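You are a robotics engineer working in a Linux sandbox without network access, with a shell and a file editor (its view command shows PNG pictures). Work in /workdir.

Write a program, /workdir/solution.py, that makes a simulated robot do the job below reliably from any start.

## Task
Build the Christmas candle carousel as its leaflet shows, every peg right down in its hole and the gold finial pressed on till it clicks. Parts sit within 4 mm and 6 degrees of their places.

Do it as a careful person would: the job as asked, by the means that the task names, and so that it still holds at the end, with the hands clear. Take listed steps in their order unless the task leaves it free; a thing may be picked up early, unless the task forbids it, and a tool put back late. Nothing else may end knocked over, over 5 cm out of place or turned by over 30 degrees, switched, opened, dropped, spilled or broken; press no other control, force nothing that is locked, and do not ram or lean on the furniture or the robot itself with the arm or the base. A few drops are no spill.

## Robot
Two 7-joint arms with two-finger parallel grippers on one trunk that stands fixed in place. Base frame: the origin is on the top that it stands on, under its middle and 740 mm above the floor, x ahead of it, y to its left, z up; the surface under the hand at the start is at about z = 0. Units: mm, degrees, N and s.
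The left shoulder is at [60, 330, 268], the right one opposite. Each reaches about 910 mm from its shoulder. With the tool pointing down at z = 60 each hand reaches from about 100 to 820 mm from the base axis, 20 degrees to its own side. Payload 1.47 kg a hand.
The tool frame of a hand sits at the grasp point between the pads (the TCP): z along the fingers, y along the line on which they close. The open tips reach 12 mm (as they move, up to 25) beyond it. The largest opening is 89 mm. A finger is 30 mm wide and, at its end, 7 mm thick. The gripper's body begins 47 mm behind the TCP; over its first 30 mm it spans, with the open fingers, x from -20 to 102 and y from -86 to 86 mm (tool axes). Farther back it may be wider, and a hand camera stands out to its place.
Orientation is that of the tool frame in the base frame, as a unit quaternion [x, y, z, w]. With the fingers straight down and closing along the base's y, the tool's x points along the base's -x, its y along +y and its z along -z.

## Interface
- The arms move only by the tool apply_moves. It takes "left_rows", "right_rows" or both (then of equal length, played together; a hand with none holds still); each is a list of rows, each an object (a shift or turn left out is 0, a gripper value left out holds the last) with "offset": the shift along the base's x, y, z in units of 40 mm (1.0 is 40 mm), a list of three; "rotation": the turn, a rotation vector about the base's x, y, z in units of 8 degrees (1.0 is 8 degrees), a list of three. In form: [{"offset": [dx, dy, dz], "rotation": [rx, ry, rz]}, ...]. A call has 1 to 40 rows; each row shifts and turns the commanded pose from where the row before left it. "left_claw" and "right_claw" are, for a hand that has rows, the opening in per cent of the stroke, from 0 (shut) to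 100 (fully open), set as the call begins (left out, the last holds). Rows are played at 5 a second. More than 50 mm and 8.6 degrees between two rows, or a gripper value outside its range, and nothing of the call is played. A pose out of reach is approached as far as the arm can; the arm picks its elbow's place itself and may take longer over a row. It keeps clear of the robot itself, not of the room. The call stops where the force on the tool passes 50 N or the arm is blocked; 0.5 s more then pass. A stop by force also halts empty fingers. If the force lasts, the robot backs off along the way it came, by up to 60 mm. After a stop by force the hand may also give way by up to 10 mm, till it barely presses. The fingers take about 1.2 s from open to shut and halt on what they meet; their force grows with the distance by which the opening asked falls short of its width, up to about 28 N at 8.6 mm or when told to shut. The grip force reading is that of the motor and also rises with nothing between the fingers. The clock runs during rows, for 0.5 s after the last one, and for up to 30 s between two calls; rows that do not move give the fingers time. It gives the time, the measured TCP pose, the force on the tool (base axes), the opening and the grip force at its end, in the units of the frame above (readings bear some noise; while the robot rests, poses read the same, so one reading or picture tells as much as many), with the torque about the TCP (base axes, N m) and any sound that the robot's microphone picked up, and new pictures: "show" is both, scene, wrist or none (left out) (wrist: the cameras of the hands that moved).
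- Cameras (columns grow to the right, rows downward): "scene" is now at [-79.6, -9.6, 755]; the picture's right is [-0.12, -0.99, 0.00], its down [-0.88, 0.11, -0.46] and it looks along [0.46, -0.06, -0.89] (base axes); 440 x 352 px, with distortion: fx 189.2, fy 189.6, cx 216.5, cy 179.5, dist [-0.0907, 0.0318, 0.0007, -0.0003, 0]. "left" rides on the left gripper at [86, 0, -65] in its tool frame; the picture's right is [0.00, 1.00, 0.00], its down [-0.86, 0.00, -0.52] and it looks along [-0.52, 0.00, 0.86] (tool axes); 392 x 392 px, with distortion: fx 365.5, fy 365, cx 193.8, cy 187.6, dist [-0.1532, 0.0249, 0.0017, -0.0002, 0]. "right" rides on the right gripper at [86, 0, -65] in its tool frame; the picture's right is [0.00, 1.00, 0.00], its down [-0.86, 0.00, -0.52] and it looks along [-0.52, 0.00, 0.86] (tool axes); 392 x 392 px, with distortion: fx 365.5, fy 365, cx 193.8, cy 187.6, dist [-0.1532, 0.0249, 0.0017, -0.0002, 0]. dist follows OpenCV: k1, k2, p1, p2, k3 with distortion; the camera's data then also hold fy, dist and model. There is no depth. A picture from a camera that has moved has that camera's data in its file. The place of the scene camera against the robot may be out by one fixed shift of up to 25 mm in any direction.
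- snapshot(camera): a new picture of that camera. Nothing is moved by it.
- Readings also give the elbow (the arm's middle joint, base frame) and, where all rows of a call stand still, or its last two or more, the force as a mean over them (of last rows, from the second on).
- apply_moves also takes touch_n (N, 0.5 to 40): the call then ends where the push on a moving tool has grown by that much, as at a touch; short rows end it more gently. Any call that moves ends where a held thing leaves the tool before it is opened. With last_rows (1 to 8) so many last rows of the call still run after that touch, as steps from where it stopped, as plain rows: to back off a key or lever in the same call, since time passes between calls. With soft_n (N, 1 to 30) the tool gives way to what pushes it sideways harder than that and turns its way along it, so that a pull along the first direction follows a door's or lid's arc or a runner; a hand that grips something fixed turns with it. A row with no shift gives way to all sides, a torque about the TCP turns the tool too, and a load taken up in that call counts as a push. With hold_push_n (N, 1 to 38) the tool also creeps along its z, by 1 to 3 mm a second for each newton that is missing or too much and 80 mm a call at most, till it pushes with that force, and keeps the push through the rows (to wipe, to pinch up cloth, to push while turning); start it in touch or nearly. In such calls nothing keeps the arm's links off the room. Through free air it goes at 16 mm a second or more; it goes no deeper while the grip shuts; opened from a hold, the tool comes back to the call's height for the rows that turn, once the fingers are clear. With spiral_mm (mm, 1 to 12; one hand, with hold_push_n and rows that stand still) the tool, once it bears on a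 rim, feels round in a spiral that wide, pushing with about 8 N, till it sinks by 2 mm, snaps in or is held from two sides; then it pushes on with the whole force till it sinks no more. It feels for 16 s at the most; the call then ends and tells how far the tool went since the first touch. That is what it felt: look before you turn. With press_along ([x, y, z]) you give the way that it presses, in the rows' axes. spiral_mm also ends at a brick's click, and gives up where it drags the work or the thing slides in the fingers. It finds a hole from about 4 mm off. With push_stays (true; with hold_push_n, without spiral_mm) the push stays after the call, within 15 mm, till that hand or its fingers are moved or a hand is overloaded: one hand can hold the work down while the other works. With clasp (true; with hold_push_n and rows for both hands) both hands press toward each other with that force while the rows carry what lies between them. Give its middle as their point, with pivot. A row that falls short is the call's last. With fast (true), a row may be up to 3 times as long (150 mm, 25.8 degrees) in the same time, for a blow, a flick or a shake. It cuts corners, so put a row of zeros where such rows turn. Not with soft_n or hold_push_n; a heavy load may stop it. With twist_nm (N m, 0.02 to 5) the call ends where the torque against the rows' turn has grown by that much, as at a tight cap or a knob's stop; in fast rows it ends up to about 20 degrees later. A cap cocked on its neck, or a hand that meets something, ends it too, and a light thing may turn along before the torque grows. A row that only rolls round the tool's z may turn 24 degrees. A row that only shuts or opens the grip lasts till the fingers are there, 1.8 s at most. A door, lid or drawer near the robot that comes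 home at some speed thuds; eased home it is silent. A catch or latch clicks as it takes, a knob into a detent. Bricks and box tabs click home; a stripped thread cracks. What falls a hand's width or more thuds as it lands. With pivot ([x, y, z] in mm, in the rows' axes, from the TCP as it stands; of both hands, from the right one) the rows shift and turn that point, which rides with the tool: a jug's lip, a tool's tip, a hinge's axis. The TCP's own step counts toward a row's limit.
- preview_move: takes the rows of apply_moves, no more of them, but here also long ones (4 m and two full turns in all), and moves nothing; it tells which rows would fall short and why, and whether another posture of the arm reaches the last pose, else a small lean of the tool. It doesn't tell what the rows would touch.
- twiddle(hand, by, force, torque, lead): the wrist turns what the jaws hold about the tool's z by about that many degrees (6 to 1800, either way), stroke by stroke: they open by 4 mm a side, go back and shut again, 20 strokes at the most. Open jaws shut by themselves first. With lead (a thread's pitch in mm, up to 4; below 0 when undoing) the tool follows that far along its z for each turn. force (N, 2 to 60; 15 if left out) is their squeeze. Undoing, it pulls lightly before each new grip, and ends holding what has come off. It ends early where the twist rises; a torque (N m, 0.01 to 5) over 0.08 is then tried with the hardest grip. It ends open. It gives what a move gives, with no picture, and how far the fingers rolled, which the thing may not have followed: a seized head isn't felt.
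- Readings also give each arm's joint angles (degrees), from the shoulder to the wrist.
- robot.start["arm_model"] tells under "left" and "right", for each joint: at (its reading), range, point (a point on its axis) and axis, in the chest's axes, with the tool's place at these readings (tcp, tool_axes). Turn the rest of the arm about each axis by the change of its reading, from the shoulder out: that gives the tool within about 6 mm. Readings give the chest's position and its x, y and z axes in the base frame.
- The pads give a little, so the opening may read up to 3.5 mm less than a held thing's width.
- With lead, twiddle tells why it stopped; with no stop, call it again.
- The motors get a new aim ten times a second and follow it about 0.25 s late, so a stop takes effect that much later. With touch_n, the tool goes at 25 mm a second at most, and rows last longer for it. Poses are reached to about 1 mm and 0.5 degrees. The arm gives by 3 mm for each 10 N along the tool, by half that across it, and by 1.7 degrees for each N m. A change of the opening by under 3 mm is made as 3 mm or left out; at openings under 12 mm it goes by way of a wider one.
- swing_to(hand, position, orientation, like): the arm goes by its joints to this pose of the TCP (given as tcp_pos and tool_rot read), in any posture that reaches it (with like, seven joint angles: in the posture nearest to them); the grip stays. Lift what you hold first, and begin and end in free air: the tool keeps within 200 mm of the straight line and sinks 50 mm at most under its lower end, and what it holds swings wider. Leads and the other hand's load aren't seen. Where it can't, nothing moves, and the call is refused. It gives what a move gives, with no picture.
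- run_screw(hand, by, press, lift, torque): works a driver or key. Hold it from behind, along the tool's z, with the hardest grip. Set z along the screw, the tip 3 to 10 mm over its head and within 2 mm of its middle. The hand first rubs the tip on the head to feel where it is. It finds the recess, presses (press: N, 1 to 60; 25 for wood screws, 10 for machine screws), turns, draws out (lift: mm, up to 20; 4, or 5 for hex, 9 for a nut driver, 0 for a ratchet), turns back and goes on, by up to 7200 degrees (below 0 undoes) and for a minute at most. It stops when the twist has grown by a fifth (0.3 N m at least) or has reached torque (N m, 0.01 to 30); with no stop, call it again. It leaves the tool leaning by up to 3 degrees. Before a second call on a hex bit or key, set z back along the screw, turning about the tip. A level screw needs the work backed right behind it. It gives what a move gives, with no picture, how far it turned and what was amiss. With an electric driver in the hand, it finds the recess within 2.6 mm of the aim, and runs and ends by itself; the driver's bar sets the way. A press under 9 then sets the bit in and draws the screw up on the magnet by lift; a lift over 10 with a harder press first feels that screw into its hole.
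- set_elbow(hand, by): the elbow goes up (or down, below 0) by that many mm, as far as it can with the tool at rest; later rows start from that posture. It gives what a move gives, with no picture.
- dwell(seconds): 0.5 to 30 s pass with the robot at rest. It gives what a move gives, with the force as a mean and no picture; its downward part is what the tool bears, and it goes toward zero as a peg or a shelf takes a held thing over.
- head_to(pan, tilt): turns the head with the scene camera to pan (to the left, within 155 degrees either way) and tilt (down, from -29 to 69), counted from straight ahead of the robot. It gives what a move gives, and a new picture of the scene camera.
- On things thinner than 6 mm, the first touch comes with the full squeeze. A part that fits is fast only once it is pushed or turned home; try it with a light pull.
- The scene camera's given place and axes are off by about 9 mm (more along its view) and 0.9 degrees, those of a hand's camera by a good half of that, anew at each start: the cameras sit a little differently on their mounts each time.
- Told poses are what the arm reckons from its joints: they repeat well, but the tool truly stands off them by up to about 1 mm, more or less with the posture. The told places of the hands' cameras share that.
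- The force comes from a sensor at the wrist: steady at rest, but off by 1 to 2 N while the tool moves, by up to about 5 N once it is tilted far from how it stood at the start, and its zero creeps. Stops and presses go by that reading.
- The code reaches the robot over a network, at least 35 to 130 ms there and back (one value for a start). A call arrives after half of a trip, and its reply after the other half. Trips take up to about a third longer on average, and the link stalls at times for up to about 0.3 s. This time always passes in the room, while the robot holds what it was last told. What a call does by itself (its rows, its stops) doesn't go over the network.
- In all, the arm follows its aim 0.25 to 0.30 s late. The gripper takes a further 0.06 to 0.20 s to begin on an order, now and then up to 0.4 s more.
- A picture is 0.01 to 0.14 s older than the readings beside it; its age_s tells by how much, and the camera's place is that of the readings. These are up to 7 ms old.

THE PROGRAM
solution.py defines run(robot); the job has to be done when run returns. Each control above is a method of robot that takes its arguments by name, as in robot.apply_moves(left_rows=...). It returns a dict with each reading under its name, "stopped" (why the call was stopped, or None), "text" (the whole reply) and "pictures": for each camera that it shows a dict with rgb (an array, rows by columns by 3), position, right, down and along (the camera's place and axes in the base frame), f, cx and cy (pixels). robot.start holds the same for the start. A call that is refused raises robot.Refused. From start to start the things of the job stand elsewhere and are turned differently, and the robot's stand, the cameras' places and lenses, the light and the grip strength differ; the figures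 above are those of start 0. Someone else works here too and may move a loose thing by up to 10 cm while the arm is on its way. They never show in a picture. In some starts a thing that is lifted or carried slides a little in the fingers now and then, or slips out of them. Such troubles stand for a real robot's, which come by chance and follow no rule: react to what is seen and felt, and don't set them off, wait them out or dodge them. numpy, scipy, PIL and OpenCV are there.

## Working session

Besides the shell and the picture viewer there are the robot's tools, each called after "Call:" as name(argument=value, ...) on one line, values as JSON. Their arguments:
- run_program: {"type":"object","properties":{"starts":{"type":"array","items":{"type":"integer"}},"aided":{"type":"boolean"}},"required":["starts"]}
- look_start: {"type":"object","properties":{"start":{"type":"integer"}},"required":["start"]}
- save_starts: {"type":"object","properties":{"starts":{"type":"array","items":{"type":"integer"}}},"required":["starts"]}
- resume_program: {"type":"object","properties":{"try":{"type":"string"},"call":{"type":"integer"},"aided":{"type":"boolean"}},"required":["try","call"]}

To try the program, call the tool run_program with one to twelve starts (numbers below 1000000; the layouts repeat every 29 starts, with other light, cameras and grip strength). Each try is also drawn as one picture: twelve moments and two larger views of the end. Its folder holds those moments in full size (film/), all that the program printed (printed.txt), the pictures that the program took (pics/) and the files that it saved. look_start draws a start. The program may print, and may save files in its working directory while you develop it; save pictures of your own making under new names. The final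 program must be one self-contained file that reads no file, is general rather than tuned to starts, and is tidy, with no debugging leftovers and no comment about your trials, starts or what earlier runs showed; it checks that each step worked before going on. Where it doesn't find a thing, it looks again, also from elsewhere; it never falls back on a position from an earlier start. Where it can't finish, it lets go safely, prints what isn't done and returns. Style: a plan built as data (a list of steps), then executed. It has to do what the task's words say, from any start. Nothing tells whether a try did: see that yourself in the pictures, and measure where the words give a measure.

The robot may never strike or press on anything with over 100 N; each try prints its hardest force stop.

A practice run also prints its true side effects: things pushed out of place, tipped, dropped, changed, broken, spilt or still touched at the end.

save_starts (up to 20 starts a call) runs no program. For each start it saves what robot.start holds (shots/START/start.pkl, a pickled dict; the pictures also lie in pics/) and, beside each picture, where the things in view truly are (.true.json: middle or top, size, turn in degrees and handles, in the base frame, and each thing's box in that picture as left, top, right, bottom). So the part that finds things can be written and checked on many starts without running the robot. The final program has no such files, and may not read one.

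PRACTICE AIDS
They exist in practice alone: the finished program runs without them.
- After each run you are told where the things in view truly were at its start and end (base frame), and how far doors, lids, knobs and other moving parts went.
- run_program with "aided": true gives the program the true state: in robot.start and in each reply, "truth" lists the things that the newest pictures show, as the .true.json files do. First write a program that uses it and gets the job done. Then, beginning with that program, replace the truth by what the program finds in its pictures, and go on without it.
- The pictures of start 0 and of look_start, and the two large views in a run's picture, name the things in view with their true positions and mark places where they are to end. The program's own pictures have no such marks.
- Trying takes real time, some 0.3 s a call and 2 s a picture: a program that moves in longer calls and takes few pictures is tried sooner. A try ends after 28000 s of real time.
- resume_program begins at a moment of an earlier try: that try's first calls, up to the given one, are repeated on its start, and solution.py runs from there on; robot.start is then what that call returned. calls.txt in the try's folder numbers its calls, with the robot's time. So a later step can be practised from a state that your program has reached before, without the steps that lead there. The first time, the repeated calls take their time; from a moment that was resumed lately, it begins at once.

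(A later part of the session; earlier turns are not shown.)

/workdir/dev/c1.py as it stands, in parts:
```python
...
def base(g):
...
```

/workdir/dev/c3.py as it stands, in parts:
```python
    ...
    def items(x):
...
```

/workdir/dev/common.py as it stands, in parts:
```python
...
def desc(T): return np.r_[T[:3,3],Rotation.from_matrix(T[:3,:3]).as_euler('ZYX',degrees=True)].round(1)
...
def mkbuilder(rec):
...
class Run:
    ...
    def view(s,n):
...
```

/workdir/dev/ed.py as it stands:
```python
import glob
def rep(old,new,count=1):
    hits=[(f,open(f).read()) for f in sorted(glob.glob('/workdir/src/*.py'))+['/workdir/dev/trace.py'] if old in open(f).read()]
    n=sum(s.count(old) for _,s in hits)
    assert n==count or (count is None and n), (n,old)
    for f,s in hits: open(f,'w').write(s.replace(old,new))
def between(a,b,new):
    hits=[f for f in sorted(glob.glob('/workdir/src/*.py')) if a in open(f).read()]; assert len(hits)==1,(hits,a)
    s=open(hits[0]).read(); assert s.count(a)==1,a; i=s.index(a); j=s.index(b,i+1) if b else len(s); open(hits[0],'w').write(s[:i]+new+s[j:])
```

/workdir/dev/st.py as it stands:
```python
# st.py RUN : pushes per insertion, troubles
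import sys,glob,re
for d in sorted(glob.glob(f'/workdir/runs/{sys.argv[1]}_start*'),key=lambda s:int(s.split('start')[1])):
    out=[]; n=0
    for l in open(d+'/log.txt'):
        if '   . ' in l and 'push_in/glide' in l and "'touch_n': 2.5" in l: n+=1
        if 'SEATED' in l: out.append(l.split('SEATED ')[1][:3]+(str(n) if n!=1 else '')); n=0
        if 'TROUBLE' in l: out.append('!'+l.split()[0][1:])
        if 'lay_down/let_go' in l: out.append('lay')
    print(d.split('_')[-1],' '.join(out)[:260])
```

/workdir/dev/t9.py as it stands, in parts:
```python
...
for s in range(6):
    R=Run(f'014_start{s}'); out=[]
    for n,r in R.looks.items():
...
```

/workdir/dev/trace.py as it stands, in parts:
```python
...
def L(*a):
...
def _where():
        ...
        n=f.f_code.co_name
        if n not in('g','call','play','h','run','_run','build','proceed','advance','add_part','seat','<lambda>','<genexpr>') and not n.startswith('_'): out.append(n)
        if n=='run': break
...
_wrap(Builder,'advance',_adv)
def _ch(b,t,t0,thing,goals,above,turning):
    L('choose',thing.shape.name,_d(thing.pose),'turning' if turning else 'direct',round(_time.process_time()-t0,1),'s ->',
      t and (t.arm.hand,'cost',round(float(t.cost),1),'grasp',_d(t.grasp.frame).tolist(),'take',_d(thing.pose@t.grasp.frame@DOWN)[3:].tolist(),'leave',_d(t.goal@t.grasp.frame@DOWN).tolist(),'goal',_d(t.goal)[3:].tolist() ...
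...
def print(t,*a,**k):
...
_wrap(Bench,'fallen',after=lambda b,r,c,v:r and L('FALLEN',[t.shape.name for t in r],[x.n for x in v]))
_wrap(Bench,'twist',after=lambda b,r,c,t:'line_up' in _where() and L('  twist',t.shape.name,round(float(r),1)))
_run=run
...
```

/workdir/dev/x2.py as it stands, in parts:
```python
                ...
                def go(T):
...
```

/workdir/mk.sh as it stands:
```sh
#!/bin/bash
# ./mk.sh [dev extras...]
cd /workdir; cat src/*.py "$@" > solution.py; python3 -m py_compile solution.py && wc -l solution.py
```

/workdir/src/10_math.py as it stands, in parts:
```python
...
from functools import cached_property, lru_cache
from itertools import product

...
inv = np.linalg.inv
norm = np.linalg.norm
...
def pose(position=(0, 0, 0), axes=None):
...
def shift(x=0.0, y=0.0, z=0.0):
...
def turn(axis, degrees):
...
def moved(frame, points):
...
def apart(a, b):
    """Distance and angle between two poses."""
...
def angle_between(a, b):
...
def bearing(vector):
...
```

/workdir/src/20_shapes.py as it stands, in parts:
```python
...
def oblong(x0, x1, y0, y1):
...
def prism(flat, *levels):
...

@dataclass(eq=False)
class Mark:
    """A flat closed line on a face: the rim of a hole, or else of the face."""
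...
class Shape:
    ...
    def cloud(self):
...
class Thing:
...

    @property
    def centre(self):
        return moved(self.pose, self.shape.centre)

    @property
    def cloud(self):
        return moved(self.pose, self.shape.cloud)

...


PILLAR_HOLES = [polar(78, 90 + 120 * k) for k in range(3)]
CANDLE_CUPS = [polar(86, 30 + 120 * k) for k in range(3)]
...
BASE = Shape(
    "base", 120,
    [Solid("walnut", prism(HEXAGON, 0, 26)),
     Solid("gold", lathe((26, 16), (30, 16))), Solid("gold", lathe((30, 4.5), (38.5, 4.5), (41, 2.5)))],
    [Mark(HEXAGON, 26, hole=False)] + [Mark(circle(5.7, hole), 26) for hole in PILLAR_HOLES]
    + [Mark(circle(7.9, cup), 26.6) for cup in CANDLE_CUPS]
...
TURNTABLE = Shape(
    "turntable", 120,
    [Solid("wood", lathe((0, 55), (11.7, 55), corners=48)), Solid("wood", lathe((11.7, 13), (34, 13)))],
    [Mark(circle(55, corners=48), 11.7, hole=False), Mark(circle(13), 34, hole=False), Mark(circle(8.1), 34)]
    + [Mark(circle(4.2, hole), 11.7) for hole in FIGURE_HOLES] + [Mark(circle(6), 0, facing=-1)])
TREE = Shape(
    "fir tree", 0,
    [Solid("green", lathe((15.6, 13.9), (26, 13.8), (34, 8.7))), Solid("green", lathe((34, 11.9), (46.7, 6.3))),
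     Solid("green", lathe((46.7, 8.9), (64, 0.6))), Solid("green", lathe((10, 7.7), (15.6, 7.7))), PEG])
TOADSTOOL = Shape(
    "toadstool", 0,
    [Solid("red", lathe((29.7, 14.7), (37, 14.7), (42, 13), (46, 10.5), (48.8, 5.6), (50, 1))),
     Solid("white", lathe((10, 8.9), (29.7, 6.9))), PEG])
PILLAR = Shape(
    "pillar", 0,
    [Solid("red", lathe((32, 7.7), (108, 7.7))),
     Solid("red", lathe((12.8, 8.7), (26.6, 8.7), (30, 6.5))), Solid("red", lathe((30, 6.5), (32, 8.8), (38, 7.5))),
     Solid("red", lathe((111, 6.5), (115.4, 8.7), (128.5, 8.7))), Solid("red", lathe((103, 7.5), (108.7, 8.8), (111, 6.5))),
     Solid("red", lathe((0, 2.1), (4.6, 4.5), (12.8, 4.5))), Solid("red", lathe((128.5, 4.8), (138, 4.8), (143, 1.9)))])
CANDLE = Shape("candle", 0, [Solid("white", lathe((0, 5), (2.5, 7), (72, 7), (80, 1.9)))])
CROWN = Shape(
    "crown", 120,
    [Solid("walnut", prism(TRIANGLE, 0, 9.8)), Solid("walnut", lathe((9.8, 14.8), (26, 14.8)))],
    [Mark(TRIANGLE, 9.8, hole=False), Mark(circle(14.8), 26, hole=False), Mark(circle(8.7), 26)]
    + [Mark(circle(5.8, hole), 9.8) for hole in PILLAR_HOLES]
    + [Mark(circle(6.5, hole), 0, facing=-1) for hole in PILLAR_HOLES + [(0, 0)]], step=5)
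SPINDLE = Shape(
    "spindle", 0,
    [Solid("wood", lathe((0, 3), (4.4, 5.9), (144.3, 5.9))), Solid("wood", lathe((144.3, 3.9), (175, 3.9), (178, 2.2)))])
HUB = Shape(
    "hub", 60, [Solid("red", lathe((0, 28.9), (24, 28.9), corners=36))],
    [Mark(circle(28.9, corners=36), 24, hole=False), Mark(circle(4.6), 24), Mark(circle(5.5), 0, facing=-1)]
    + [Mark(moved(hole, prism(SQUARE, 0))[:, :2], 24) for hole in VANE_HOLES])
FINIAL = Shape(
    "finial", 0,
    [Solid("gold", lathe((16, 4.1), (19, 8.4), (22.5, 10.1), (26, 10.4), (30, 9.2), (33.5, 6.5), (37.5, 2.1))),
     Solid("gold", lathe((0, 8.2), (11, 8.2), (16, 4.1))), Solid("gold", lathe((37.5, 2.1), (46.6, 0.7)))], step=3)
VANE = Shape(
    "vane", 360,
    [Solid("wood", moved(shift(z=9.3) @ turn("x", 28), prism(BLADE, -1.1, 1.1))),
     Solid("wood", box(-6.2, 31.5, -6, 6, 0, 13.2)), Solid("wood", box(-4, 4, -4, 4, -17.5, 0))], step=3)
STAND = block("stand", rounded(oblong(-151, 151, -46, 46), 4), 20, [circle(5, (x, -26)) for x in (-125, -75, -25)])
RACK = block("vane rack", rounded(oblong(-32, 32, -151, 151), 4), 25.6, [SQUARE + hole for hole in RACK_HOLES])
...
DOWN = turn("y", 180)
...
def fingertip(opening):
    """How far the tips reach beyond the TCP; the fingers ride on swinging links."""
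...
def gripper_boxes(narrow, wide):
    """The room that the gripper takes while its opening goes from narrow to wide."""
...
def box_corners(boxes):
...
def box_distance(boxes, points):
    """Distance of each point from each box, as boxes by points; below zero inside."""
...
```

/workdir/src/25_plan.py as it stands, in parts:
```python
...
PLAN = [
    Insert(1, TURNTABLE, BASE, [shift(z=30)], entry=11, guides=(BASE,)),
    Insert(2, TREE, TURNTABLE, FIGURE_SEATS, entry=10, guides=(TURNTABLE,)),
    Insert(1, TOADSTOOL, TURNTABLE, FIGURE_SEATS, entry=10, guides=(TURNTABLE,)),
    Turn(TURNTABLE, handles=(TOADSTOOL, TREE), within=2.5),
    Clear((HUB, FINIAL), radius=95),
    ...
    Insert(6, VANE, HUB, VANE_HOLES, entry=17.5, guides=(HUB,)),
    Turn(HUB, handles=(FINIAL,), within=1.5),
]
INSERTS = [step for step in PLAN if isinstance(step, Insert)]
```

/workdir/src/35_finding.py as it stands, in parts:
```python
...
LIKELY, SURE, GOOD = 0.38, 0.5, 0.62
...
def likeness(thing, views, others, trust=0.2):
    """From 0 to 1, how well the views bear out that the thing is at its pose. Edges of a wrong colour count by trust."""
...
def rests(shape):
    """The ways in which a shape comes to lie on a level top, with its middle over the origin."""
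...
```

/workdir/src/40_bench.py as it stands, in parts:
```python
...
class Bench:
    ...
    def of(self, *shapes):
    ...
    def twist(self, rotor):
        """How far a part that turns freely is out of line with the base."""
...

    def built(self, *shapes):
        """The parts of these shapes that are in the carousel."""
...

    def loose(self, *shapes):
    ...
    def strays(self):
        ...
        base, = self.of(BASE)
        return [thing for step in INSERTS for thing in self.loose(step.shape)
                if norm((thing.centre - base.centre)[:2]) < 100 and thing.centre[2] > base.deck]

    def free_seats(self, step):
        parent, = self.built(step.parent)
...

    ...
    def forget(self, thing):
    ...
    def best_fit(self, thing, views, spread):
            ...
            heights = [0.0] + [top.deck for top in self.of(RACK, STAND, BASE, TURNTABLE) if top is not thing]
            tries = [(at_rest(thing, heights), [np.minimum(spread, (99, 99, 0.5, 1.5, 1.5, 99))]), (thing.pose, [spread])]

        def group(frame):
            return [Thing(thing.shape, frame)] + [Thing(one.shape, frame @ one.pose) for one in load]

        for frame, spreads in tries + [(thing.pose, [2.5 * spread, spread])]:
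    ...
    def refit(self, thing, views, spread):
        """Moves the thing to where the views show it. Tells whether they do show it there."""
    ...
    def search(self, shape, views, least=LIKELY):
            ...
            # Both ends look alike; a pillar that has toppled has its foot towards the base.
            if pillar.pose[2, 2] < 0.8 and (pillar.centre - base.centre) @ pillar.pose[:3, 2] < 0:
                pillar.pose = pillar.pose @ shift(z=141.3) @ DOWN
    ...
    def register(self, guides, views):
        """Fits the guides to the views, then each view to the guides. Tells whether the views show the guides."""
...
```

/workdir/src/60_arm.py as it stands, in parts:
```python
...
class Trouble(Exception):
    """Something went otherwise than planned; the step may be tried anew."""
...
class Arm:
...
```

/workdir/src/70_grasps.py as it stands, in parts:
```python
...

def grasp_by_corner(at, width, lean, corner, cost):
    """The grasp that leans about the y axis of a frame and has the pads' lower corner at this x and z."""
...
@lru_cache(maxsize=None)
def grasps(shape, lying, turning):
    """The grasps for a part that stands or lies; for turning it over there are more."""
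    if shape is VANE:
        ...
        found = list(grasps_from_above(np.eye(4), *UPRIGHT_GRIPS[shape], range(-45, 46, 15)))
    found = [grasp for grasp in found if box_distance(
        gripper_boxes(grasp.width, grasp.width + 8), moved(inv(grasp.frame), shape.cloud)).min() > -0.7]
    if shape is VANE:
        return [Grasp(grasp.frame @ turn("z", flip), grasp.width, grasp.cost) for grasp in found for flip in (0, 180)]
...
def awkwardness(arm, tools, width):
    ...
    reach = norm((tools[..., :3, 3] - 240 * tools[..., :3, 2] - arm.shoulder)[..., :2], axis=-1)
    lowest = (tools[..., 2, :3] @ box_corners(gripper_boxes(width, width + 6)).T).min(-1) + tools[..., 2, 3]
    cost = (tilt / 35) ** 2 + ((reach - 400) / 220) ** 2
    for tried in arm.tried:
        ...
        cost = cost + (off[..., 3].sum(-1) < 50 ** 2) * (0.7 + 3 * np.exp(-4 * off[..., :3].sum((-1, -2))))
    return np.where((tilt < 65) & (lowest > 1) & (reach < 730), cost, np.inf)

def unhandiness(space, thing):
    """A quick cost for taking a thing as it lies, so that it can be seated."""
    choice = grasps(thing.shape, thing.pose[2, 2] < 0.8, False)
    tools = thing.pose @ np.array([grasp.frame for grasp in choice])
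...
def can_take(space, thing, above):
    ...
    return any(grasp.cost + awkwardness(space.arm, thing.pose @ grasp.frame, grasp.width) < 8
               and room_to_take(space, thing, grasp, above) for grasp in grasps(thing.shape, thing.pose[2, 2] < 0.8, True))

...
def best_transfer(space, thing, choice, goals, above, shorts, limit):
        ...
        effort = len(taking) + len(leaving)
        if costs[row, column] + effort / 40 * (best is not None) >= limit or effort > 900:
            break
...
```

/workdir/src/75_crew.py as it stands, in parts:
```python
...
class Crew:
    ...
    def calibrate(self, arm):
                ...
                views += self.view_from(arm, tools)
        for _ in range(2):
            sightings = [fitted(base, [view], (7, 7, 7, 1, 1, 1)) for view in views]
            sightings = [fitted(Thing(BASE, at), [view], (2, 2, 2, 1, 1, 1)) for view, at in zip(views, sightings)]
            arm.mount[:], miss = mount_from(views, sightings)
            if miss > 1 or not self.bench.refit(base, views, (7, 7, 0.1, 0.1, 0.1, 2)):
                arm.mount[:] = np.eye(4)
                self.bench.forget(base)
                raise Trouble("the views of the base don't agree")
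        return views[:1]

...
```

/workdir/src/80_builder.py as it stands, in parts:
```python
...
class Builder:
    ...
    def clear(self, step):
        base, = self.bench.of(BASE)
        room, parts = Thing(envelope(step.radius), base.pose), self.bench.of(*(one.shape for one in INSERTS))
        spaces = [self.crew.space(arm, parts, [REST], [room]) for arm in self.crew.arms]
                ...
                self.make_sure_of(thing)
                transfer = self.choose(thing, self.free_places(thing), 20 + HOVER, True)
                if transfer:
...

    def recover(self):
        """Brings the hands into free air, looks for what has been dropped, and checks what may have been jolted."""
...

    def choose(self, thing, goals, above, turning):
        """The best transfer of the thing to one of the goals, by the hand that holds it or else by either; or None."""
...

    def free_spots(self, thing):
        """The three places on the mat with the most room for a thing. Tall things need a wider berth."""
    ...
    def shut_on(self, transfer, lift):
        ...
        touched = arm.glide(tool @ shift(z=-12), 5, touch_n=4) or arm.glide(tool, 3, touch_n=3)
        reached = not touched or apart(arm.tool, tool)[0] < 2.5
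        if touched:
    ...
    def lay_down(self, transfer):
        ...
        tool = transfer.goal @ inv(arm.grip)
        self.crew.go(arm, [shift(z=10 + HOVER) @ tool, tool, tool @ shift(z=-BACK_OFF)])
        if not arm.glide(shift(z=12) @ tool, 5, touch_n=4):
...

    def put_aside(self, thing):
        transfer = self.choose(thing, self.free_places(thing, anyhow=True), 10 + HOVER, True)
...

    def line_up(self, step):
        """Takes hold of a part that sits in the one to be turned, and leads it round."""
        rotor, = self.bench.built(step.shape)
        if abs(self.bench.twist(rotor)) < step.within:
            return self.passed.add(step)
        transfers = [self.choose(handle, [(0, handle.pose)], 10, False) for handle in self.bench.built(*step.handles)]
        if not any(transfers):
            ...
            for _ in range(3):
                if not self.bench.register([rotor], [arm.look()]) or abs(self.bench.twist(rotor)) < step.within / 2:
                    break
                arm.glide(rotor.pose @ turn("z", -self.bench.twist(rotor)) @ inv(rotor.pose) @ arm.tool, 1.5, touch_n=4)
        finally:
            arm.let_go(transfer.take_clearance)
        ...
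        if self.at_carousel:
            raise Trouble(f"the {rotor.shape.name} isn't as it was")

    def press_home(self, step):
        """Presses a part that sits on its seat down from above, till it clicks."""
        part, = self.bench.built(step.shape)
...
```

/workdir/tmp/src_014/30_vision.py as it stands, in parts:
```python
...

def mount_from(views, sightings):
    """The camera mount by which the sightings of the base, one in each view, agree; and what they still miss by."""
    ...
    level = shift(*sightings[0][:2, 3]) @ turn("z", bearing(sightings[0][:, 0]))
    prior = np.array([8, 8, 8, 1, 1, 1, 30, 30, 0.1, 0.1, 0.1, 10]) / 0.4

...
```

View /workdir/tmp/a.png

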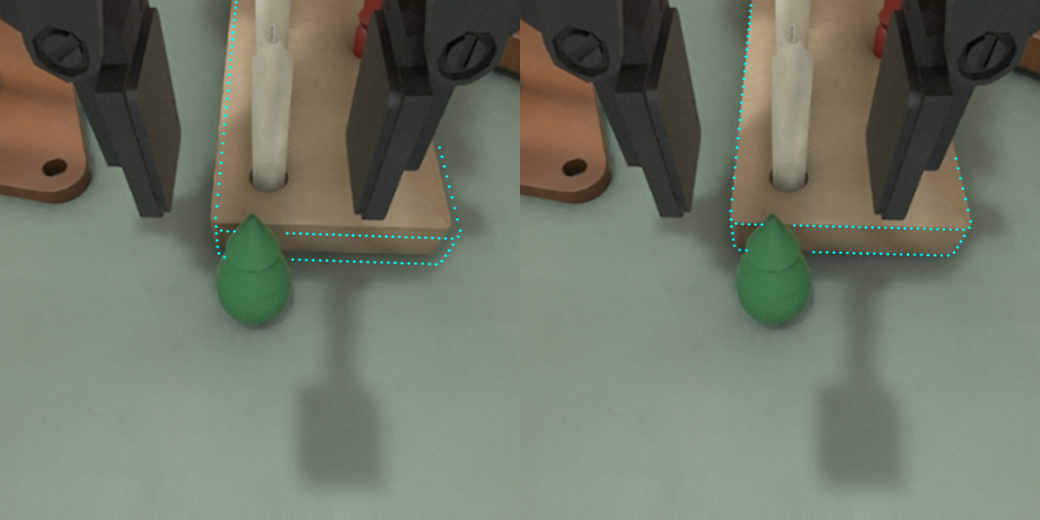

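```bash
cd /workdir/dev; grep "\[25\]" ../runs/017_start14/log.txt | cut -c1-150; sed -n 10,17p ../src/20_shapes.py; cat > t24.py <<'E'
from common import *
for s in (6,9,10,11,12,13,14,15):
    R=Run(f'017_start{s}'); b=mkbuilder(R.states[0]); V=[R.view(n) for n,r in R.looks.items() if 'first' in r['where']]; out=[]
    for shape,ax in ((STAND,0),(RACK,1)):
        t,=b.bench.of(shape); offs={k:[] for k in ('+x','-x','+y','-y')}
        for v in V:
            o=[x for x in b.bench.things if x is not t]; pts,nr=outline(v,shape,t.pose,o)
            if len(pts)<8: continue
            e=Edges(v,t,o,t.pose,np.zeros(6),7); off,ag=e.nearest(np.zeros(7),4); loc=moved(inv(t.pose),pts); hi=shape.points.max(0)
            for k,(a,sg) in zip(offs,((0,1),(0,-1),(1,1),(1,-1))):
                m=(sg*loc[:,a]>hi[a]-0.3)&(ag>.5)&(np.abs(e.slope[:,a])>.4)&(loc[:,2]>10); offs[k]+=list(sg*off[m]/e.slope[m,a])
        out.append({k:round(float(np.median(v)),1) for k,v in offs.items() if v})
    print(s,shape.points.max(0),STAND.points.max(0),*out)
E
python3 t24.py
```

```text
[75 177s]     refit stand [25] 0.9 d [-4.8 -2.6 -0.7  0.6  0.2  0.1] -> [ 349.5 -311.8    0.2    0.3   -0.1    0. ]
[75 177s]     refit fir tree [25] 0.88 d [ 0.8 -2.5  0.   0.1  0.1  0. ] -> [ 532.4 -341.9    0.     0.8    0.     0.3]
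def oblong(x0, x1, y0, y1):
    return np.array([(x0, y0), (x1, y0), (x1, y1), (x0, y1)], float)


def rounded(centres, radius):
    points = np.vstack([circle(radius, centre) for centre in centres])
    return points[ConvexHull(points).vertices]

6 [ 36.  155.   25.6] [155.  50.  20.] {'+x': -5.7, '-x': 0.8, '+y': -0.3, '-y': -0.0} {'+x': 0.4, '-x': -0.7, '+y': 0.1, '-y': 0.1}
9 [ 36.  155.   25.6] [155.  50.  20.] {'+x': -5.3, '-x': 0.3, '+y': -0.1, '-y': -0.1} {'+x': -0.1, '-x': -0.5, '+y': -0.6, '-y': 0.3}
10 [ 36.  155.   25.6] [155.  50.  20.] {'+x': -5.0, '-x': 0.9, '+y': -0.3, '-y': 0.2} {'+x': 0.4, '-x': -0.4, '+y': -0.4, '-y': 0.1}
11 [ 36.  155.   25.6] [155.  50.  20.] {'+x': -4.8, '-x': 0.3, '+y': -0.4, '-y': 0.2} {'+x': -0.1, '-x': -0.3, '+y': -0.2, '-y': 0.5}
12 [ 36.  155.   25.6] [155.  50.  20.] {'+x': -4.4, '-x': 0.6, '+y': 0.1, '-y': -0.5} {'+x': 0.3, '-x': -0.6, '+y': 0.1, '-y': -0.0}
13 [ 36.  155.   25.6] [155.  50.  20.] {'+x': -5.7, '-x': 0.8, '+y': -0.2, '-y': -0.1} {'+x': 0.3, '-x': -0.5, '+y': -0.0, '-y': 0.1}
14 [ 36.  155.   25.6] [155.  50.  20.] {'+x': -5.1, '-x': -0.1, '+y': -0.7, '-y': 0.6} {'+x': 0.2, '-x': -0.6, '+y': -0.1, '-y': -0.2}
15 [ 36.  155.   25.6] [155.  50.  20.] {'+x': -5.0, '-x': 0.3, '+y': 0.2, '-y': -0.0} {'+x': 0.0, '-x': -0.2, '+y': -0.4, '-y': 0.3}
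```

```bash
cd /workdir && cat > tmp/p6.py <<'E'
import sys; sys.path.insert(0,'/workdir/dev')
from ed import *
rep('oblong(-151, 151, -46, 46)','oblong(-151.4, 146, -46, 46)')
rep('''    @property
    def deck(self):''','''    @property
    def lying(self):
        return self.pose[2, 2] < 0.8

    @property
    def deck(self):''')
rep('pillar.pose[2, 2] < 0.8','pillar.lying')
rep('''def grasps(shape, lying, turning):
    """The grasps for a part that stands or lies; for turning it over there are more."""''','''def usual_grasps(shape, lying, turning):
    """The grasps for a part that stands or lies; for turning it over there are more."""''')
rep('''@dataclass(eq=False)
class Transfer:''','''def firm_grasps(thing):
    return usual_grasps(thing.shape, thing.lying, False)


def turning_grasps(thing):
    return usual_grasps(thing.shape, thing.lying, True)


def pinch(shape, tips):
    """The grasp with the pads' tips at this frame, if they bear on opposite points that lie well inside them; or None."""
    local = moved(inv(tips), shape.cloud)
    inside = np.minimum(16 - np.abs(local[:, 0]), -local[:, 2])
    between = local[inside > 3]
    width = np.ptp(between[:, 1]) if len(between) else 0
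    if not 6 < width < 75 or np.ptp(local[inside > -2, 1]) > width + 0.8:
        return None
    low, high = (between[side * between[:, 1] > (side * between[:, 1]).max() - 0.3].mean(0) for side in (-1, 1))
    skew, middle = angle_between(high - low, np.eye(3)[1]), (low + high) / 2
    frame = tips @ shift(0, middle[1], -fingertip(width))
    if skew > 22 or not holds_clear(Grasp(frame, width, 0), shape):
        return None
    return Grasp(frame, round(width), skew / 6 + norm(moved(tips, middle) - shape.centre) / 8 + max(0, 6 + middle[2]) / 2)


def makeshift_grasps(thing):
    """Grasps from all sides, picked at random, for a thing that is hemmed in."""
    chance, found = np.random.default_rng(), []
    lengthwise = turn("y", 90 * (thing.shape is VANE))
    while len(found) < 2500:
        (spin, lean), cant = chance.uniform(-180, 180, 2), chance.choice((0, 0, 0, -10, 10, -20, 20, 90))
        axes = lengthwise @ turn("z", spin) @ turn("x", cant) @ turn("y", lean)
        for _ in range(5 * ((thing.pose @ axes)[2, 2] < -0.45)):
            beside = shift(chance.uniform(-13, 13), 0, chance.uniform(3, 14))
            grasp = pinch(thing.shape, pose(chance.choice(thing.shape.cloud)) @ axes @ beside)
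            if grasp and lowest_of_hand(thing.pose @ grasp.frame, grasp.width) > 1:
                found.append(Grasp(grasp.frame, grasp.width, grasp.cost + min(abs(cant), 40) / 8))
    return found


@dataclass(eq=False)
class Transfer:''')
rep('''    found = [grasp for grasp in found if box_distance(
        gripper_boxes(grasp.width, grasp.width + 8), moved(inv(grasp.frame), shape.cloud)).min() > -0.7]
''','''    found = [grasp for grasp in found if holds_clear(grasp, shape)]
''')
rep('''def grasp_by_corner(''','''def holds_clear(grasp, shape):
    """Whether nothing but the pads' faces would touch the part."""
    return box_distance(gripper_boxes(grasp.width, grasp.width + 8), moved(inv(grasp.frame), shape.cloud)).min() > -0.9


def lowest_of_hand(tools, width):
    return (tools[..., 2, :3] @ box_corners(gripper_boxes(width, width + 6)).T).min(-1) + tools[..., 2, 3]


def grasp_by_corner(''')
rep('''    lowest = (tools[..., 2, :3] @ box_corners(gripper_boxes(width, width + 6)).T).min(-1) + tools[..., 2, 3]
    cost''','''    cost''')
rep('(lowest > 1) & (reach','(lowest_of_hand(tools, width) > 1) & (reach')
rep('choice = grasps(thing.shape, thing.pose[2, 2] < 0.8, False)','choice = firm_grasps(thing)')
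rep('for grasp in grasps(thing.shape, thing.pose[2, 2] < 0.8, True))','for grasp in turning_grasps(thing))')
rep('effort > 900:','effort > 600 + len(choice):')
between('    def choose(self','    def free_spots','''    def choose(self, thing, goals, above, grasps):
        """The best transfer of the thing to one of the goals, by the hand that holds it or else by either; or None."""
        holders, best = [arm for arm in self.crew.arms if arm.held], None
        choice = [Grasp(inv(arm.grip), arm.opening, 0) for arm in holders] or grasps(thing)
        shorts = (0, 2.5, 5) if thing.shape in (TREE, TOADSTOOL) or holders else (0,)
        for arm in holders or self.crew.arms:
            space = self.crew.space(arm, [thing], [REST])
            best = best_transfer(space, thing, choice, goals, above, shorts, best.cost if best else np.inf) or best
        return best

''')
between('                transfer = self.choose(thing, self.free_places(thing), 20 + HOVER, True)','    def recover','''                if self.relay(thing, turning_grasps) or self.relay(thing, makeshift_grasps):
                    return
        self.passed.add(step)

    def add_part(self, step):
        """Takes a part and seats it, or lays it down so that it can be taken better."""
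        things = self.crew.held or self.parts(step.shape)
        if self.crew.held and self.pushes >= 2 and self.relay(things[0], turning_grasps):
            return
        for (to_seat, to_turn), thing in product([(firm_grasps, turning_grasps), (makeshift_grasps,) * 2], things):
            self.make_sure_of(thing)
            if self.fit_in(thing, step, to_seat) or self.relay(thing, to_turn):
                return
        self.put_aside(*self.crew.held or self.bench.neighbours(thing))

''')
between('    def put_aside(self','    def line_up','''    def relay(self, thing, grasps, anyhow=False):
        """Moves the thing to a free place on the mat. Tells whether there was a way to."""
        transfer = self.choose(thing, self.free_places(thing, anyhow), 20 + HOVER, grasps)
        if transfer:
            self.take(transfer, 20 + HOVER)
            self.lay_down(transfer)
        return bool(transfer)

    def put_aside(self, *things):
        """Gets one of the things out of the way, the first that can be taken."""
        for grasps, thing in product((turning_grasps, makeshift_grasps), things):
            self.make_sure_of(thing)
            if self.relay(thing, grasps, anyhow=True):
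                return
        self.look_again()
        raise Trouble("no hand has room for the next move")

    # ------------------------------------------------------------ work on the carousel

    def fit_in(self, thing, step, grasps):
        """Takes the thing to a free seat, and sets it in if it hasn't slid on the way. Tells whether there was a way."""
        parent, = self.bench.built(step.parent)
        seats = [(0, parent.pose @ seat @ turn("z", spin))
                 for seat in self.bench.free_seats(step) for spin in range(0, 360, step.shape.period or 15)]
        transfer = self.choose(thing, seats, step.entry + HOVER, grasps)
        if transfer:
            self.take(transfer, step.entry + HOVER)
            seating, clicks = Seating(self.crew, transfer, step), transfer.arm.clicks
            if seating.approach():
                self.at_carousel, self.pushes = True, self.pushes + 1
                seating.insert()
                if transfer.arm.clicks > clicks:
                    self.clicked.add(thing)
                seating.release()
                self.at_carousel = False
        return bool(transfer)

''')
rep('self.crew.go(arm, [shift(z=10 + HOVER) @ tool, tool,','self.crew.go(arm, [shift(z=20 + HOVER) @ tool, tool,')
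rep('''    def free_seats(self, step):''','''    def neighbours(self, thing):
        """The loose parts that are near enough to be in a hand's way, the nearest first."""
        distances = {other: norm((other.cloud - thing.centre)[:, :2], axis=1).min()
                     for other in self.loose(*PARTS) if other is not thing}
        return sorted((other for other in distances if distances[other] < 130), key=distances.get)

    def free_seats(self, step):''')
rep('''INSERTS = [step for step in PLAN if isinstance(step, Insert)]
''','''INSERTS = [step for step in PLAN if isinstance(step, Insert)]
PARTS = [step.shape for step in INSERTS]
''')
rep('self.bench.of(*(one.shape for one in INSERTS))','self.bench.of(*PARTS)')
rep('[thing for step in INSERTS for thing in self.loose(step.shape)','[thing for thing in self.loose(*PARTS)')
rep('reached = not touched or apart(arm.tool, tool)[0] < 2.5','reached = apart(arm.tool, tool)[0] < (2.5 if touched else 5)')
rep("def _ch(b,t,t0,thing,goals,above,turning):","def _ch(b,t,t0,thing,goals,above,kind):")
rep("'turning' if turning else 'direct'","kind.__name__[:4]+('-relay' if 'relay' in _where() else '-direct')")
rep("'add_part','seat',","'add_part','fit_in',")
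# calibration
between('''        for _ in range(2):
            sightings = [fitted(base''','''        return views[:1]''','''        for _ in range(2):
            sightings = {view: at for view in views if (at := sighting(base, view)) is not None}
            arm.mount[:], miss = mount_from(sightings) if len(sightings) > 2 else (np.eye(4), np.inf)
            if miss > 1 or not self.bench.refit(base, views, (7, 7, 0.1, 0.1, 0.1, 2)) or base.merit < SURE:
                arm.mount[:] = np.eye(4)
                self.bench.forget(base)
                raise Trouble("the views of the base don't agree")
''')
between('def mount_from(views, sightings):','    prior = np.array([8','''def sighting(thing, view):
    """Where one view by itself shows the thing, however its camera sits on the mount; or None."""
    for spread in (7, 11, 15):
        guess = Thing(thing.shape, fitted(thing, [view], (spread, spread, 7, 1, 1, 1)))
        guess.pose = fitted(guess, [view], (2, 2, 2, 1, 1, 1))
        if likeness(guess, [view], [], 0.7) > GOOD:
            return guess.pose
    return None


def mount_from(sightings):
    """The camera mount by which the views' sightings of the base agree, and what they still miss by."""
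    marks, first = prism(np.vstack([PILLAR_HOLES, CANDLE_CUPS, [(0, 0)]]), 26), next(iter(sightings.values()))
    places = {view: moved(nearest_twin(BASE, at, first), marks) for view, at in sightings.items()}
    seen = [(view, view.pixels(points), view.shows(points, [])) for view, points in places.items()]
    level = shift(*first[:2, 3]) @ turn("z", bearing(first[:, 0]))
''')
# best_fit: trust a well seen pose that is no rest
rep('''(thing.pose, [spread])]

        def group''','''(thing.pose, [spread])]
            if thing.merit > GOOD and max(apart(nearest_twin(thing.shape, tries[0][0], thing.pose), thing.pose)) > 5:
                tries.reverse()

        def group''')
E
python3 tmp/p6.py && ./mk.sh dev/trace.py && sed -n '/^def nearest_twin/,/^$/p' src/*.py; cd dev; cat > t25.py <<'E'
from common import *
class Got(Exception): pass
def plan(b,t,step=None):
    step=step or next(s for s in INSERTS if s.shape is t.shape)
    def take(tr,lift): raise Got(tr)
    b.take=take
    for k,f in (('firm',lambda:b.fit_in(t,step,firm_grasps)),('turn',lambda:b.relay(t,turning_grasps)),('MS-direct',lambda:b.fit_in(t,step,makeshift_grasps)),('MS-relay',lambda:b.relay(t,makeshift_grasps))):
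        try: f()
        except Got as e: return k,e.args[0]
    return 'NONE',None
if __name__=='__main__':
  for name,shape in (('017_start14',TREE),('017_start15',TREE),('017_start6',TREE),('017_start10',TOADSTOOL)):
    b=mkbuilder(Run(name).states[-1]); t=min(b.bench.loose(shape),key=lambda t:t.centre[0])
    for k in range(2):
        t0=time.time(); kind,tr=plan(b,t)
        print(name,kind,round(time.time()-t0),tr and (tr.arm.hand,round(float(tr.cost),1),desc(tr.grasp.frame).tolist(),tr.grasp.width,round(float(tr.grasp.cost),1),desc(t.pose@tr.grasp.frame@DOWN)[3:].tolist(),tr.take_clearance,tr.short),flush=True)
E
python3 t25.py
```

```text
2582 solution.py
def nearest_twin(shape, frame, reference):
    """Of the poses in which the shape looks the same, the one that is turned most like the reference."""
    relative = inv(frame) @ reference
    spin = bearing((relative[0, 0] + relative[1, 1], relative[1, 0] - relative[0, 1]))
    return frame @ turn("z", spin - wrap(spin, shape.period) if shape.period else spin)

017_start14 MS-direct 26 ('right', 10.0, [16.3, -9.8, 49.4, -30.6, 25.3, 180.0], 23, 2.6, [145.0, -25.2, -0.0], 5, 0)
017_start14 MS-direct 28 ('left', 7.0, [3.7, 0.5, 51.5, 6.8, 9.8, 180.0], 24, 0.5, [-177.6, -9.7, 0.1], 9, 0)
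017_start15 MS-direct 19 ('left', 4.5, [13.3, 3.7, 52.2, 15.4, 10.2, 180.0], 23, 1.1, [-166.4, -10.5, -0.2], 9, 0)
017_start15 MS-direct 26 ('left', 6.9, [12.7, 9.5, 36.7, 36.8, 16.7, 180.0], 28, 1.5, [-145.0, -16.9, -0.3], 9, 2.5)
017_start6 MS-direct 26 ('right', 14.2, [11.4, 16.5, 34.0, 55.7, 30.2, 180.0], 28, 2.2, [-122.4, -30.6, 0.3], 2.5, 5)
017_start6 MS-direct 34 ('right', 8.9, [9.9, 19.7, 58.8, 63.0, 33.5, 180.0], 18, 3.9, [-115.0, -33.9, 0.2], 9, 0)
017_start10 MS-relay 90 ('left', 9.5, [-23.2, 1.3, 20.3, -3.6, 85.6, 0.0], 29, 2.1, [-125.0, -20.5, 0.6], 9, 0)
017_start10 MS-relay 88 ('left', 9.7, [-19.8, 2.2, 17.8, -6.4, 89.5, 0.0], 29, 0.9, [-124.9, -16.7, -2.2], 9, 0)
```

View /workdir/runs/017_start13/film.png

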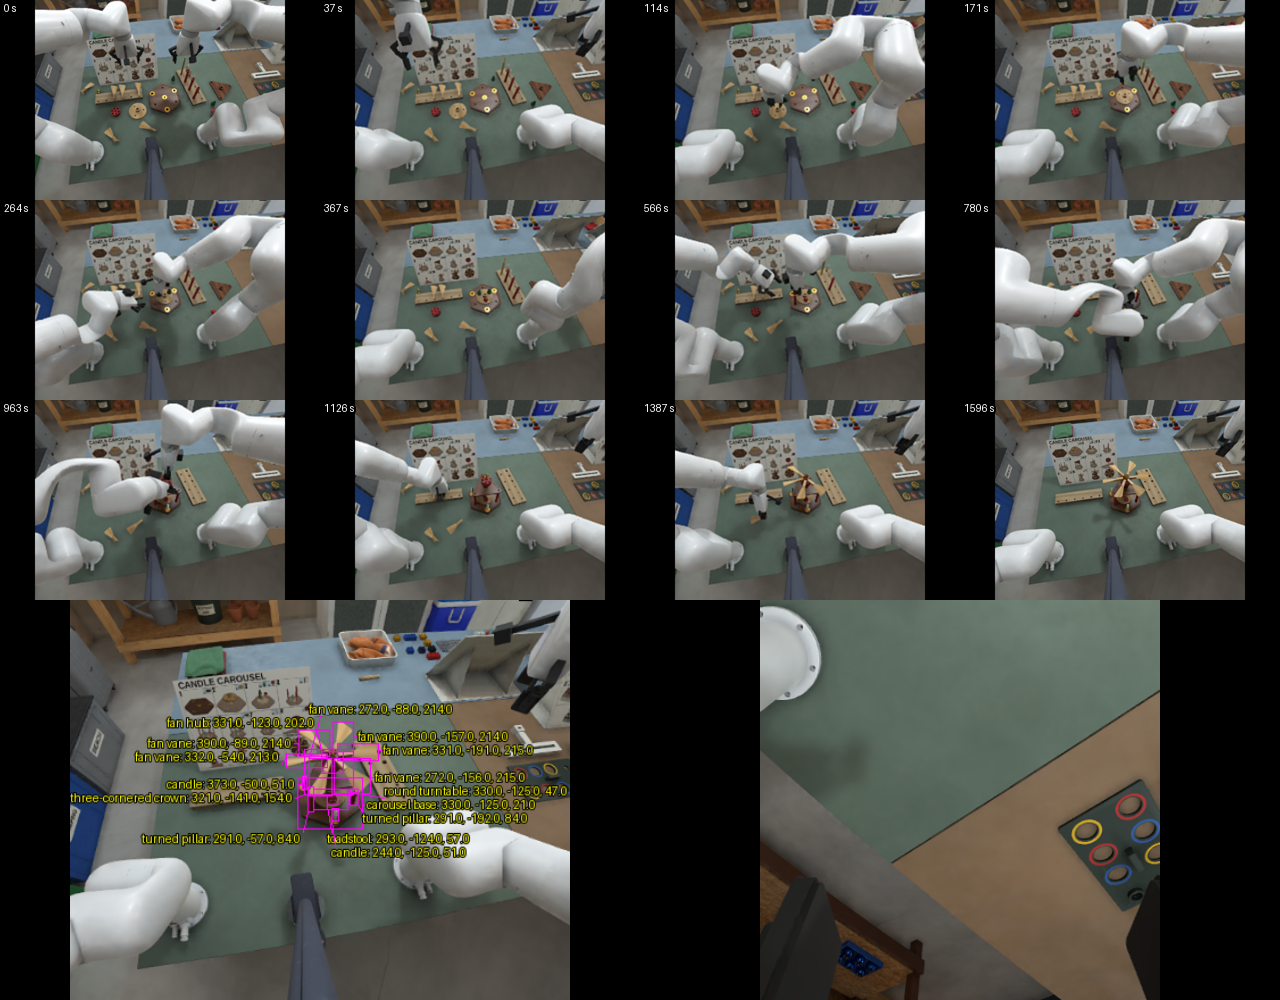

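```bash
cd /workdir; python3 dev/st.py 017 2>&1 | cut -c1-260 | head -30; grep -h "twist" runs/017_start*/log.txt | awk '{print $1,$4,$5}' | tr '\n' ' '
```

```text
start6 tur !76 !81 !85 !90 !96 !100 !104 !109 !115 !122 !128 !130 !135 !137 !140 !146
start9 tur fir fir toa pil pil pil !277 can can can !375 cro spi hub fin van van van van van !697 !705 !713 !721 !729 !737 van
start10 tur fir fir !143 !158 !169 !180 !191 !202 !213 !224 !235 !246 !257 !268 !279 !290 !301 !312
start11 tur !73 fir fir toa lay pil pil pil can can can cro spi hub fin van van !598 van van van van
start12 tur fir fir toa pil pil pil can can can cro spi hub fin van van van van van van
start13 tur fir fir toa lay lay pil pil pil can can can cro spi hub lay fin van van !632 van van !702 lay van van
start14 tur fir !115 !124 !133 !142 !151 !160 !169 !178 !187 !196 !205 !214 !223 !232 !241 !250
start15 tur !71 !72 !73 !76 !80 !81 !86 !93 !94 !98 !102 !105 !110 !118 !119 !123
start16 tur fir fir toa !189 !219 !239 !261 pil pil pil can can can !461 cro spi hub fin van van van van !765 !782 !798 van2 !855 !873 !890 !907 !924 !941 !958 !975 !995 !1013 !1030 !1047 lay lay lay lay
start17 tur fir fir toa pil pil pil can can5 can !402 !415 cro spi hub fin van van van van van van
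start18 !58 !64 !85 !112 lay !166 !192 lay !242 !269 lay !320 !347 lay !423
start19 tur fir fir toa lay pil pil pil can can can !381 !394 cro spi hub fin van van van van van van
[162 turntable 0.1 [741 hub 7.8 [752 hub 8.1 [752 hub 8.1 [754 hub 0.3 [757 hub 0.1 [158 turntable -2.1 [699 hub 4.8 [711 hub 5.1 [711 hub 5.1 [713 hub -0.2 [716 hub -0.4 [162 turntable -1.0 [792 hub 6.5 [803 hub 6.6 [803 hub 6.6 [805 hub -0.2 [808 hub -0.2 [166 turntable 0.3 [159 turntable -0.3 [767 hub -0.6 [168 turntable -1.7 [739 hub 1.7 [749 hub 1.8 [749 hub 1.8 [751 hub -0.0 [754 hub -0.1 [164 turntable -2.3 [773 hub -2.3 [784 hub -2.3 [784 hub -2.3 [786 hub 0.1 [789 hub 0.1 
```

```bash
cd /workdir && cat > tmp/p7.py <<'E'
import sys; sys.path.insert(0,'/workdir/dev')
from ed import *
rep('''    while len(found) < 2500:
        (spin, lean), cant''','''    for _ in takewhile(lambda _: len(found) < 2500, range(40000)):
        (spin, lean), cant''')
rep('from itertools import product','from itertools import product, takewhile')
rep('''        self.put_aside(*self.crew.held or self.bench.neighbours(thing))
''','''        if not self.crew.held:
            self.relocate(thing)
        self.put_aside(*self.crew.held or self.bench.neighbours(thing))
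''')
rep('''    def built(self, *shapes):''','''    def lined_up(self, rotor):
        """The pose in which a part that turns freely is in line with the base and over its middle."""
        base, = self.of(BASE)
        return shift(*(base.pose - rotor.pose)[:2, 3]) @ rotor.pose @ turn("z", -self.twist(rotor))

    def built(self, *shapes):''')
rep('''        if abs(self.bench.twist(rotor)) < step.within:
''','''        if max(apart(rotor.pose, self.bench.lined_up(rotor))) < step.within:
''')
rep('''                if not self.bench.register([rotor], [arm.look()]) or abs(self.bench.twist(rotor)) < step.within / 2:
                    break
                arm.glide(rotor.pose @ turn("z", -self.bench.twist(rotor)) @ inv(rotor.pose) @ arm.tool, 1.5, touch_n=4)
''','''                seen = self.bench.register([rotor], [arm.look()])
                distance, angle = apart(rotor.pose, self.bench.lined_up(rotor))
                if not seen or distance > 5 or max(distance, angle) < 0.6 * step.within:
                    break
                arm.glide(self.bench.lined_up(rotor) @ inv(rotor.pose) @ arm.tool, 1.5, touch_n=3)
''')
rep('''            raise Trouble(f"the {rotor.shape.name} isn't as it was")
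''','''            raise Trouble(f"the {rotor.shape.name} isn't as it was")
        if abs(self.bench.twist(rotor)) < step.within:
            self.passed.add(step)
''')
rep('self.choose(handle, [(0, handle.pose)], 10, False)','self.choose(handle, [(0, handle.pose)], 10, firm_grasps)')
rep('handles=(FINIAL,), within=1.5','handles=(FINIAL,), within=1.6')
rep("L('  twist',t.shape.name,round(float(r),1))","L('  twist',t.shape.name,round(float(r),1),(t.pose-b.of(BASE)[0].pose)[:2,3])")
E
python3 tmp/p7.py && ./mk.sh dev/trace.py && grep -n "self.choose(" src/*.py | cut -c1-170; cd dev; cat > t26.py <<'E'
from t25 import *
seed=int(sys.argv[1]); rng=np.random.default_rng(seed)
names=[f'017_start{s}' for s in (6,9,10,11,12,13,14,15,16,17,19)]+[f'016_start{s}' for s in (2,4,5,7,8)]+[f'014_start{s}' for s in (0,1,3)]
S={n:Run(n).states[0] for n in names}
def case(k):
    rng=np.random.default_rng(k); name=rng.choice(names); b=mkbuilder(S[name]); B=b.bench
    shape=[TURNTABLE,TREE,TREE,TOADSTOOL,TOADSTOOL,CROWN,HUB,FINIAL,FINIAL,VANE,VANE,VANE,PILLAR,CANDLE,SPINDLE][rng.integers(15)]
    t=B.of(shape)[-1]; t.home=None; rest=rng.integers(min(3,len(rests(shape))))
    pts=np.vstack([o.cloud for o in B.things+B.fixtures if o is not t]); tree=cKDTree(pts[pts[:,2]<70,:2]); tall=cKDTree(np.vstack([pts[pts[:,2]>70],B.of(BASE)[0].cloud])[:,:2])
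    while True:
        t.pose=shift(rng.uniform(30,570),B.middle+rng.uniform(-450,540))@turn('z',rng.uniform(0,360))@rests(shape)[rest]
        if tree.query(t.cloud[:,:2])[0].min()>8 and tall.query(t.cloud[:,:2])[0].min()<60: break
    for step in INSERTS:
        if step.shape is shape or (step.shape is PILLAR and shape in(HUB,FINIAL,VANE) and k%2): break
        for u in B.loose(step.shape):
            p,=B.built(step.parent); u.pose=p.pose@B.free_seats(step)[0]; u.home=p
    return name,b,t,rest,step
if __name__=='__main__':
  for k in range(seed,seed+int(sys.argv[2])):
    name,b,t,rest,step=case(k); t0=time.process_time()
    if step.shape is not t.shape: b.fit_in=lambda *a:0
    kind,tr=plan(b,t)
    print(k,name[4:],t.shape.name.replace(' ',''),rest,'early' if step.shape is not t.shape else 'due',t.centre[:2].round().astype(int).tolist(),kind,tr and round(float(tr.cost),1),round(time.process_time()-t0),flush=True)
E
(OMP_NUM_THREADS=1 nice -n 19 python3 t26.py 0 300 > ../tmp/stress1.txt 2>&1 &) ; sleep 45; cat ../tmp/stress1.txt
```

```text
2593 solution.py
src/80_builder.py:275:        transfer = self.choose(thing, self.free_places(thing, anyhow), 20 + HOVER, grasps)
src/80_builder.py:297:        transfer = self.choose(thing, seats, step.entry + HOVER, grasps)
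src/80_builder.py:315:        transfers = [self.choose(handle, [(0, handle.pose)], 10, firm_grasps) for handle in self.bench.built(*step.handles)]
0 start0 vane 1 due [568, 399] turn 16.0 3
1 start16 finial 1 early [194, -133] turn 11.8 7
2 start8 toadstool 0 due [423, -348] firm 0.4 2
3 start8 firtree 0 due [463, 42] firm 8.0 4
4 start5 spindle 0 due [156, -177] turn 16.2 1
5 start4 pillar 0 due [59, 117] firm 8.6 11
```

```bash
cd /workdir && ls && ls runs | tail -30 && wc -l src/* && grep -c . tmp/stress1.txt dev/tmp/stress1.txt 2>/dev/null; pgrep -af t26
```

```text
__pycache__
dev
mk.sh
pics
runs
shots
solution.py
src
src_bak0
start0
tmp
013_start2
013_start3
013_start4
014_start0
014_start1
014_start2
014_start3
014_start4
014_start5
015_start1
016_start2
016_start4
016_start5
016_start6
016_start7
016_start8
017_start10
017_start11
017_start12
017_start13
017_start14
017_start15
017_start16
017_start17
017_start18
017_start19
017_start6
017_start9
018_start15
019_start17
   100 src/10_math.py
   277 src/20_shapes.py
    71 src/25_plan.py
   270 src/30_vision.py
   204 src/35_finding.py
   229 src/40_bench.py
   105 src/50_chain.py
   162 src/60_arm.py
   163 src/65_space.py
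   219 src/70_grasps.py
   197 src/75_crew.py
   122 src/78_seating.py
   370 src/80_builder.py
  2489 total
tmp/stress1.txt:6
```

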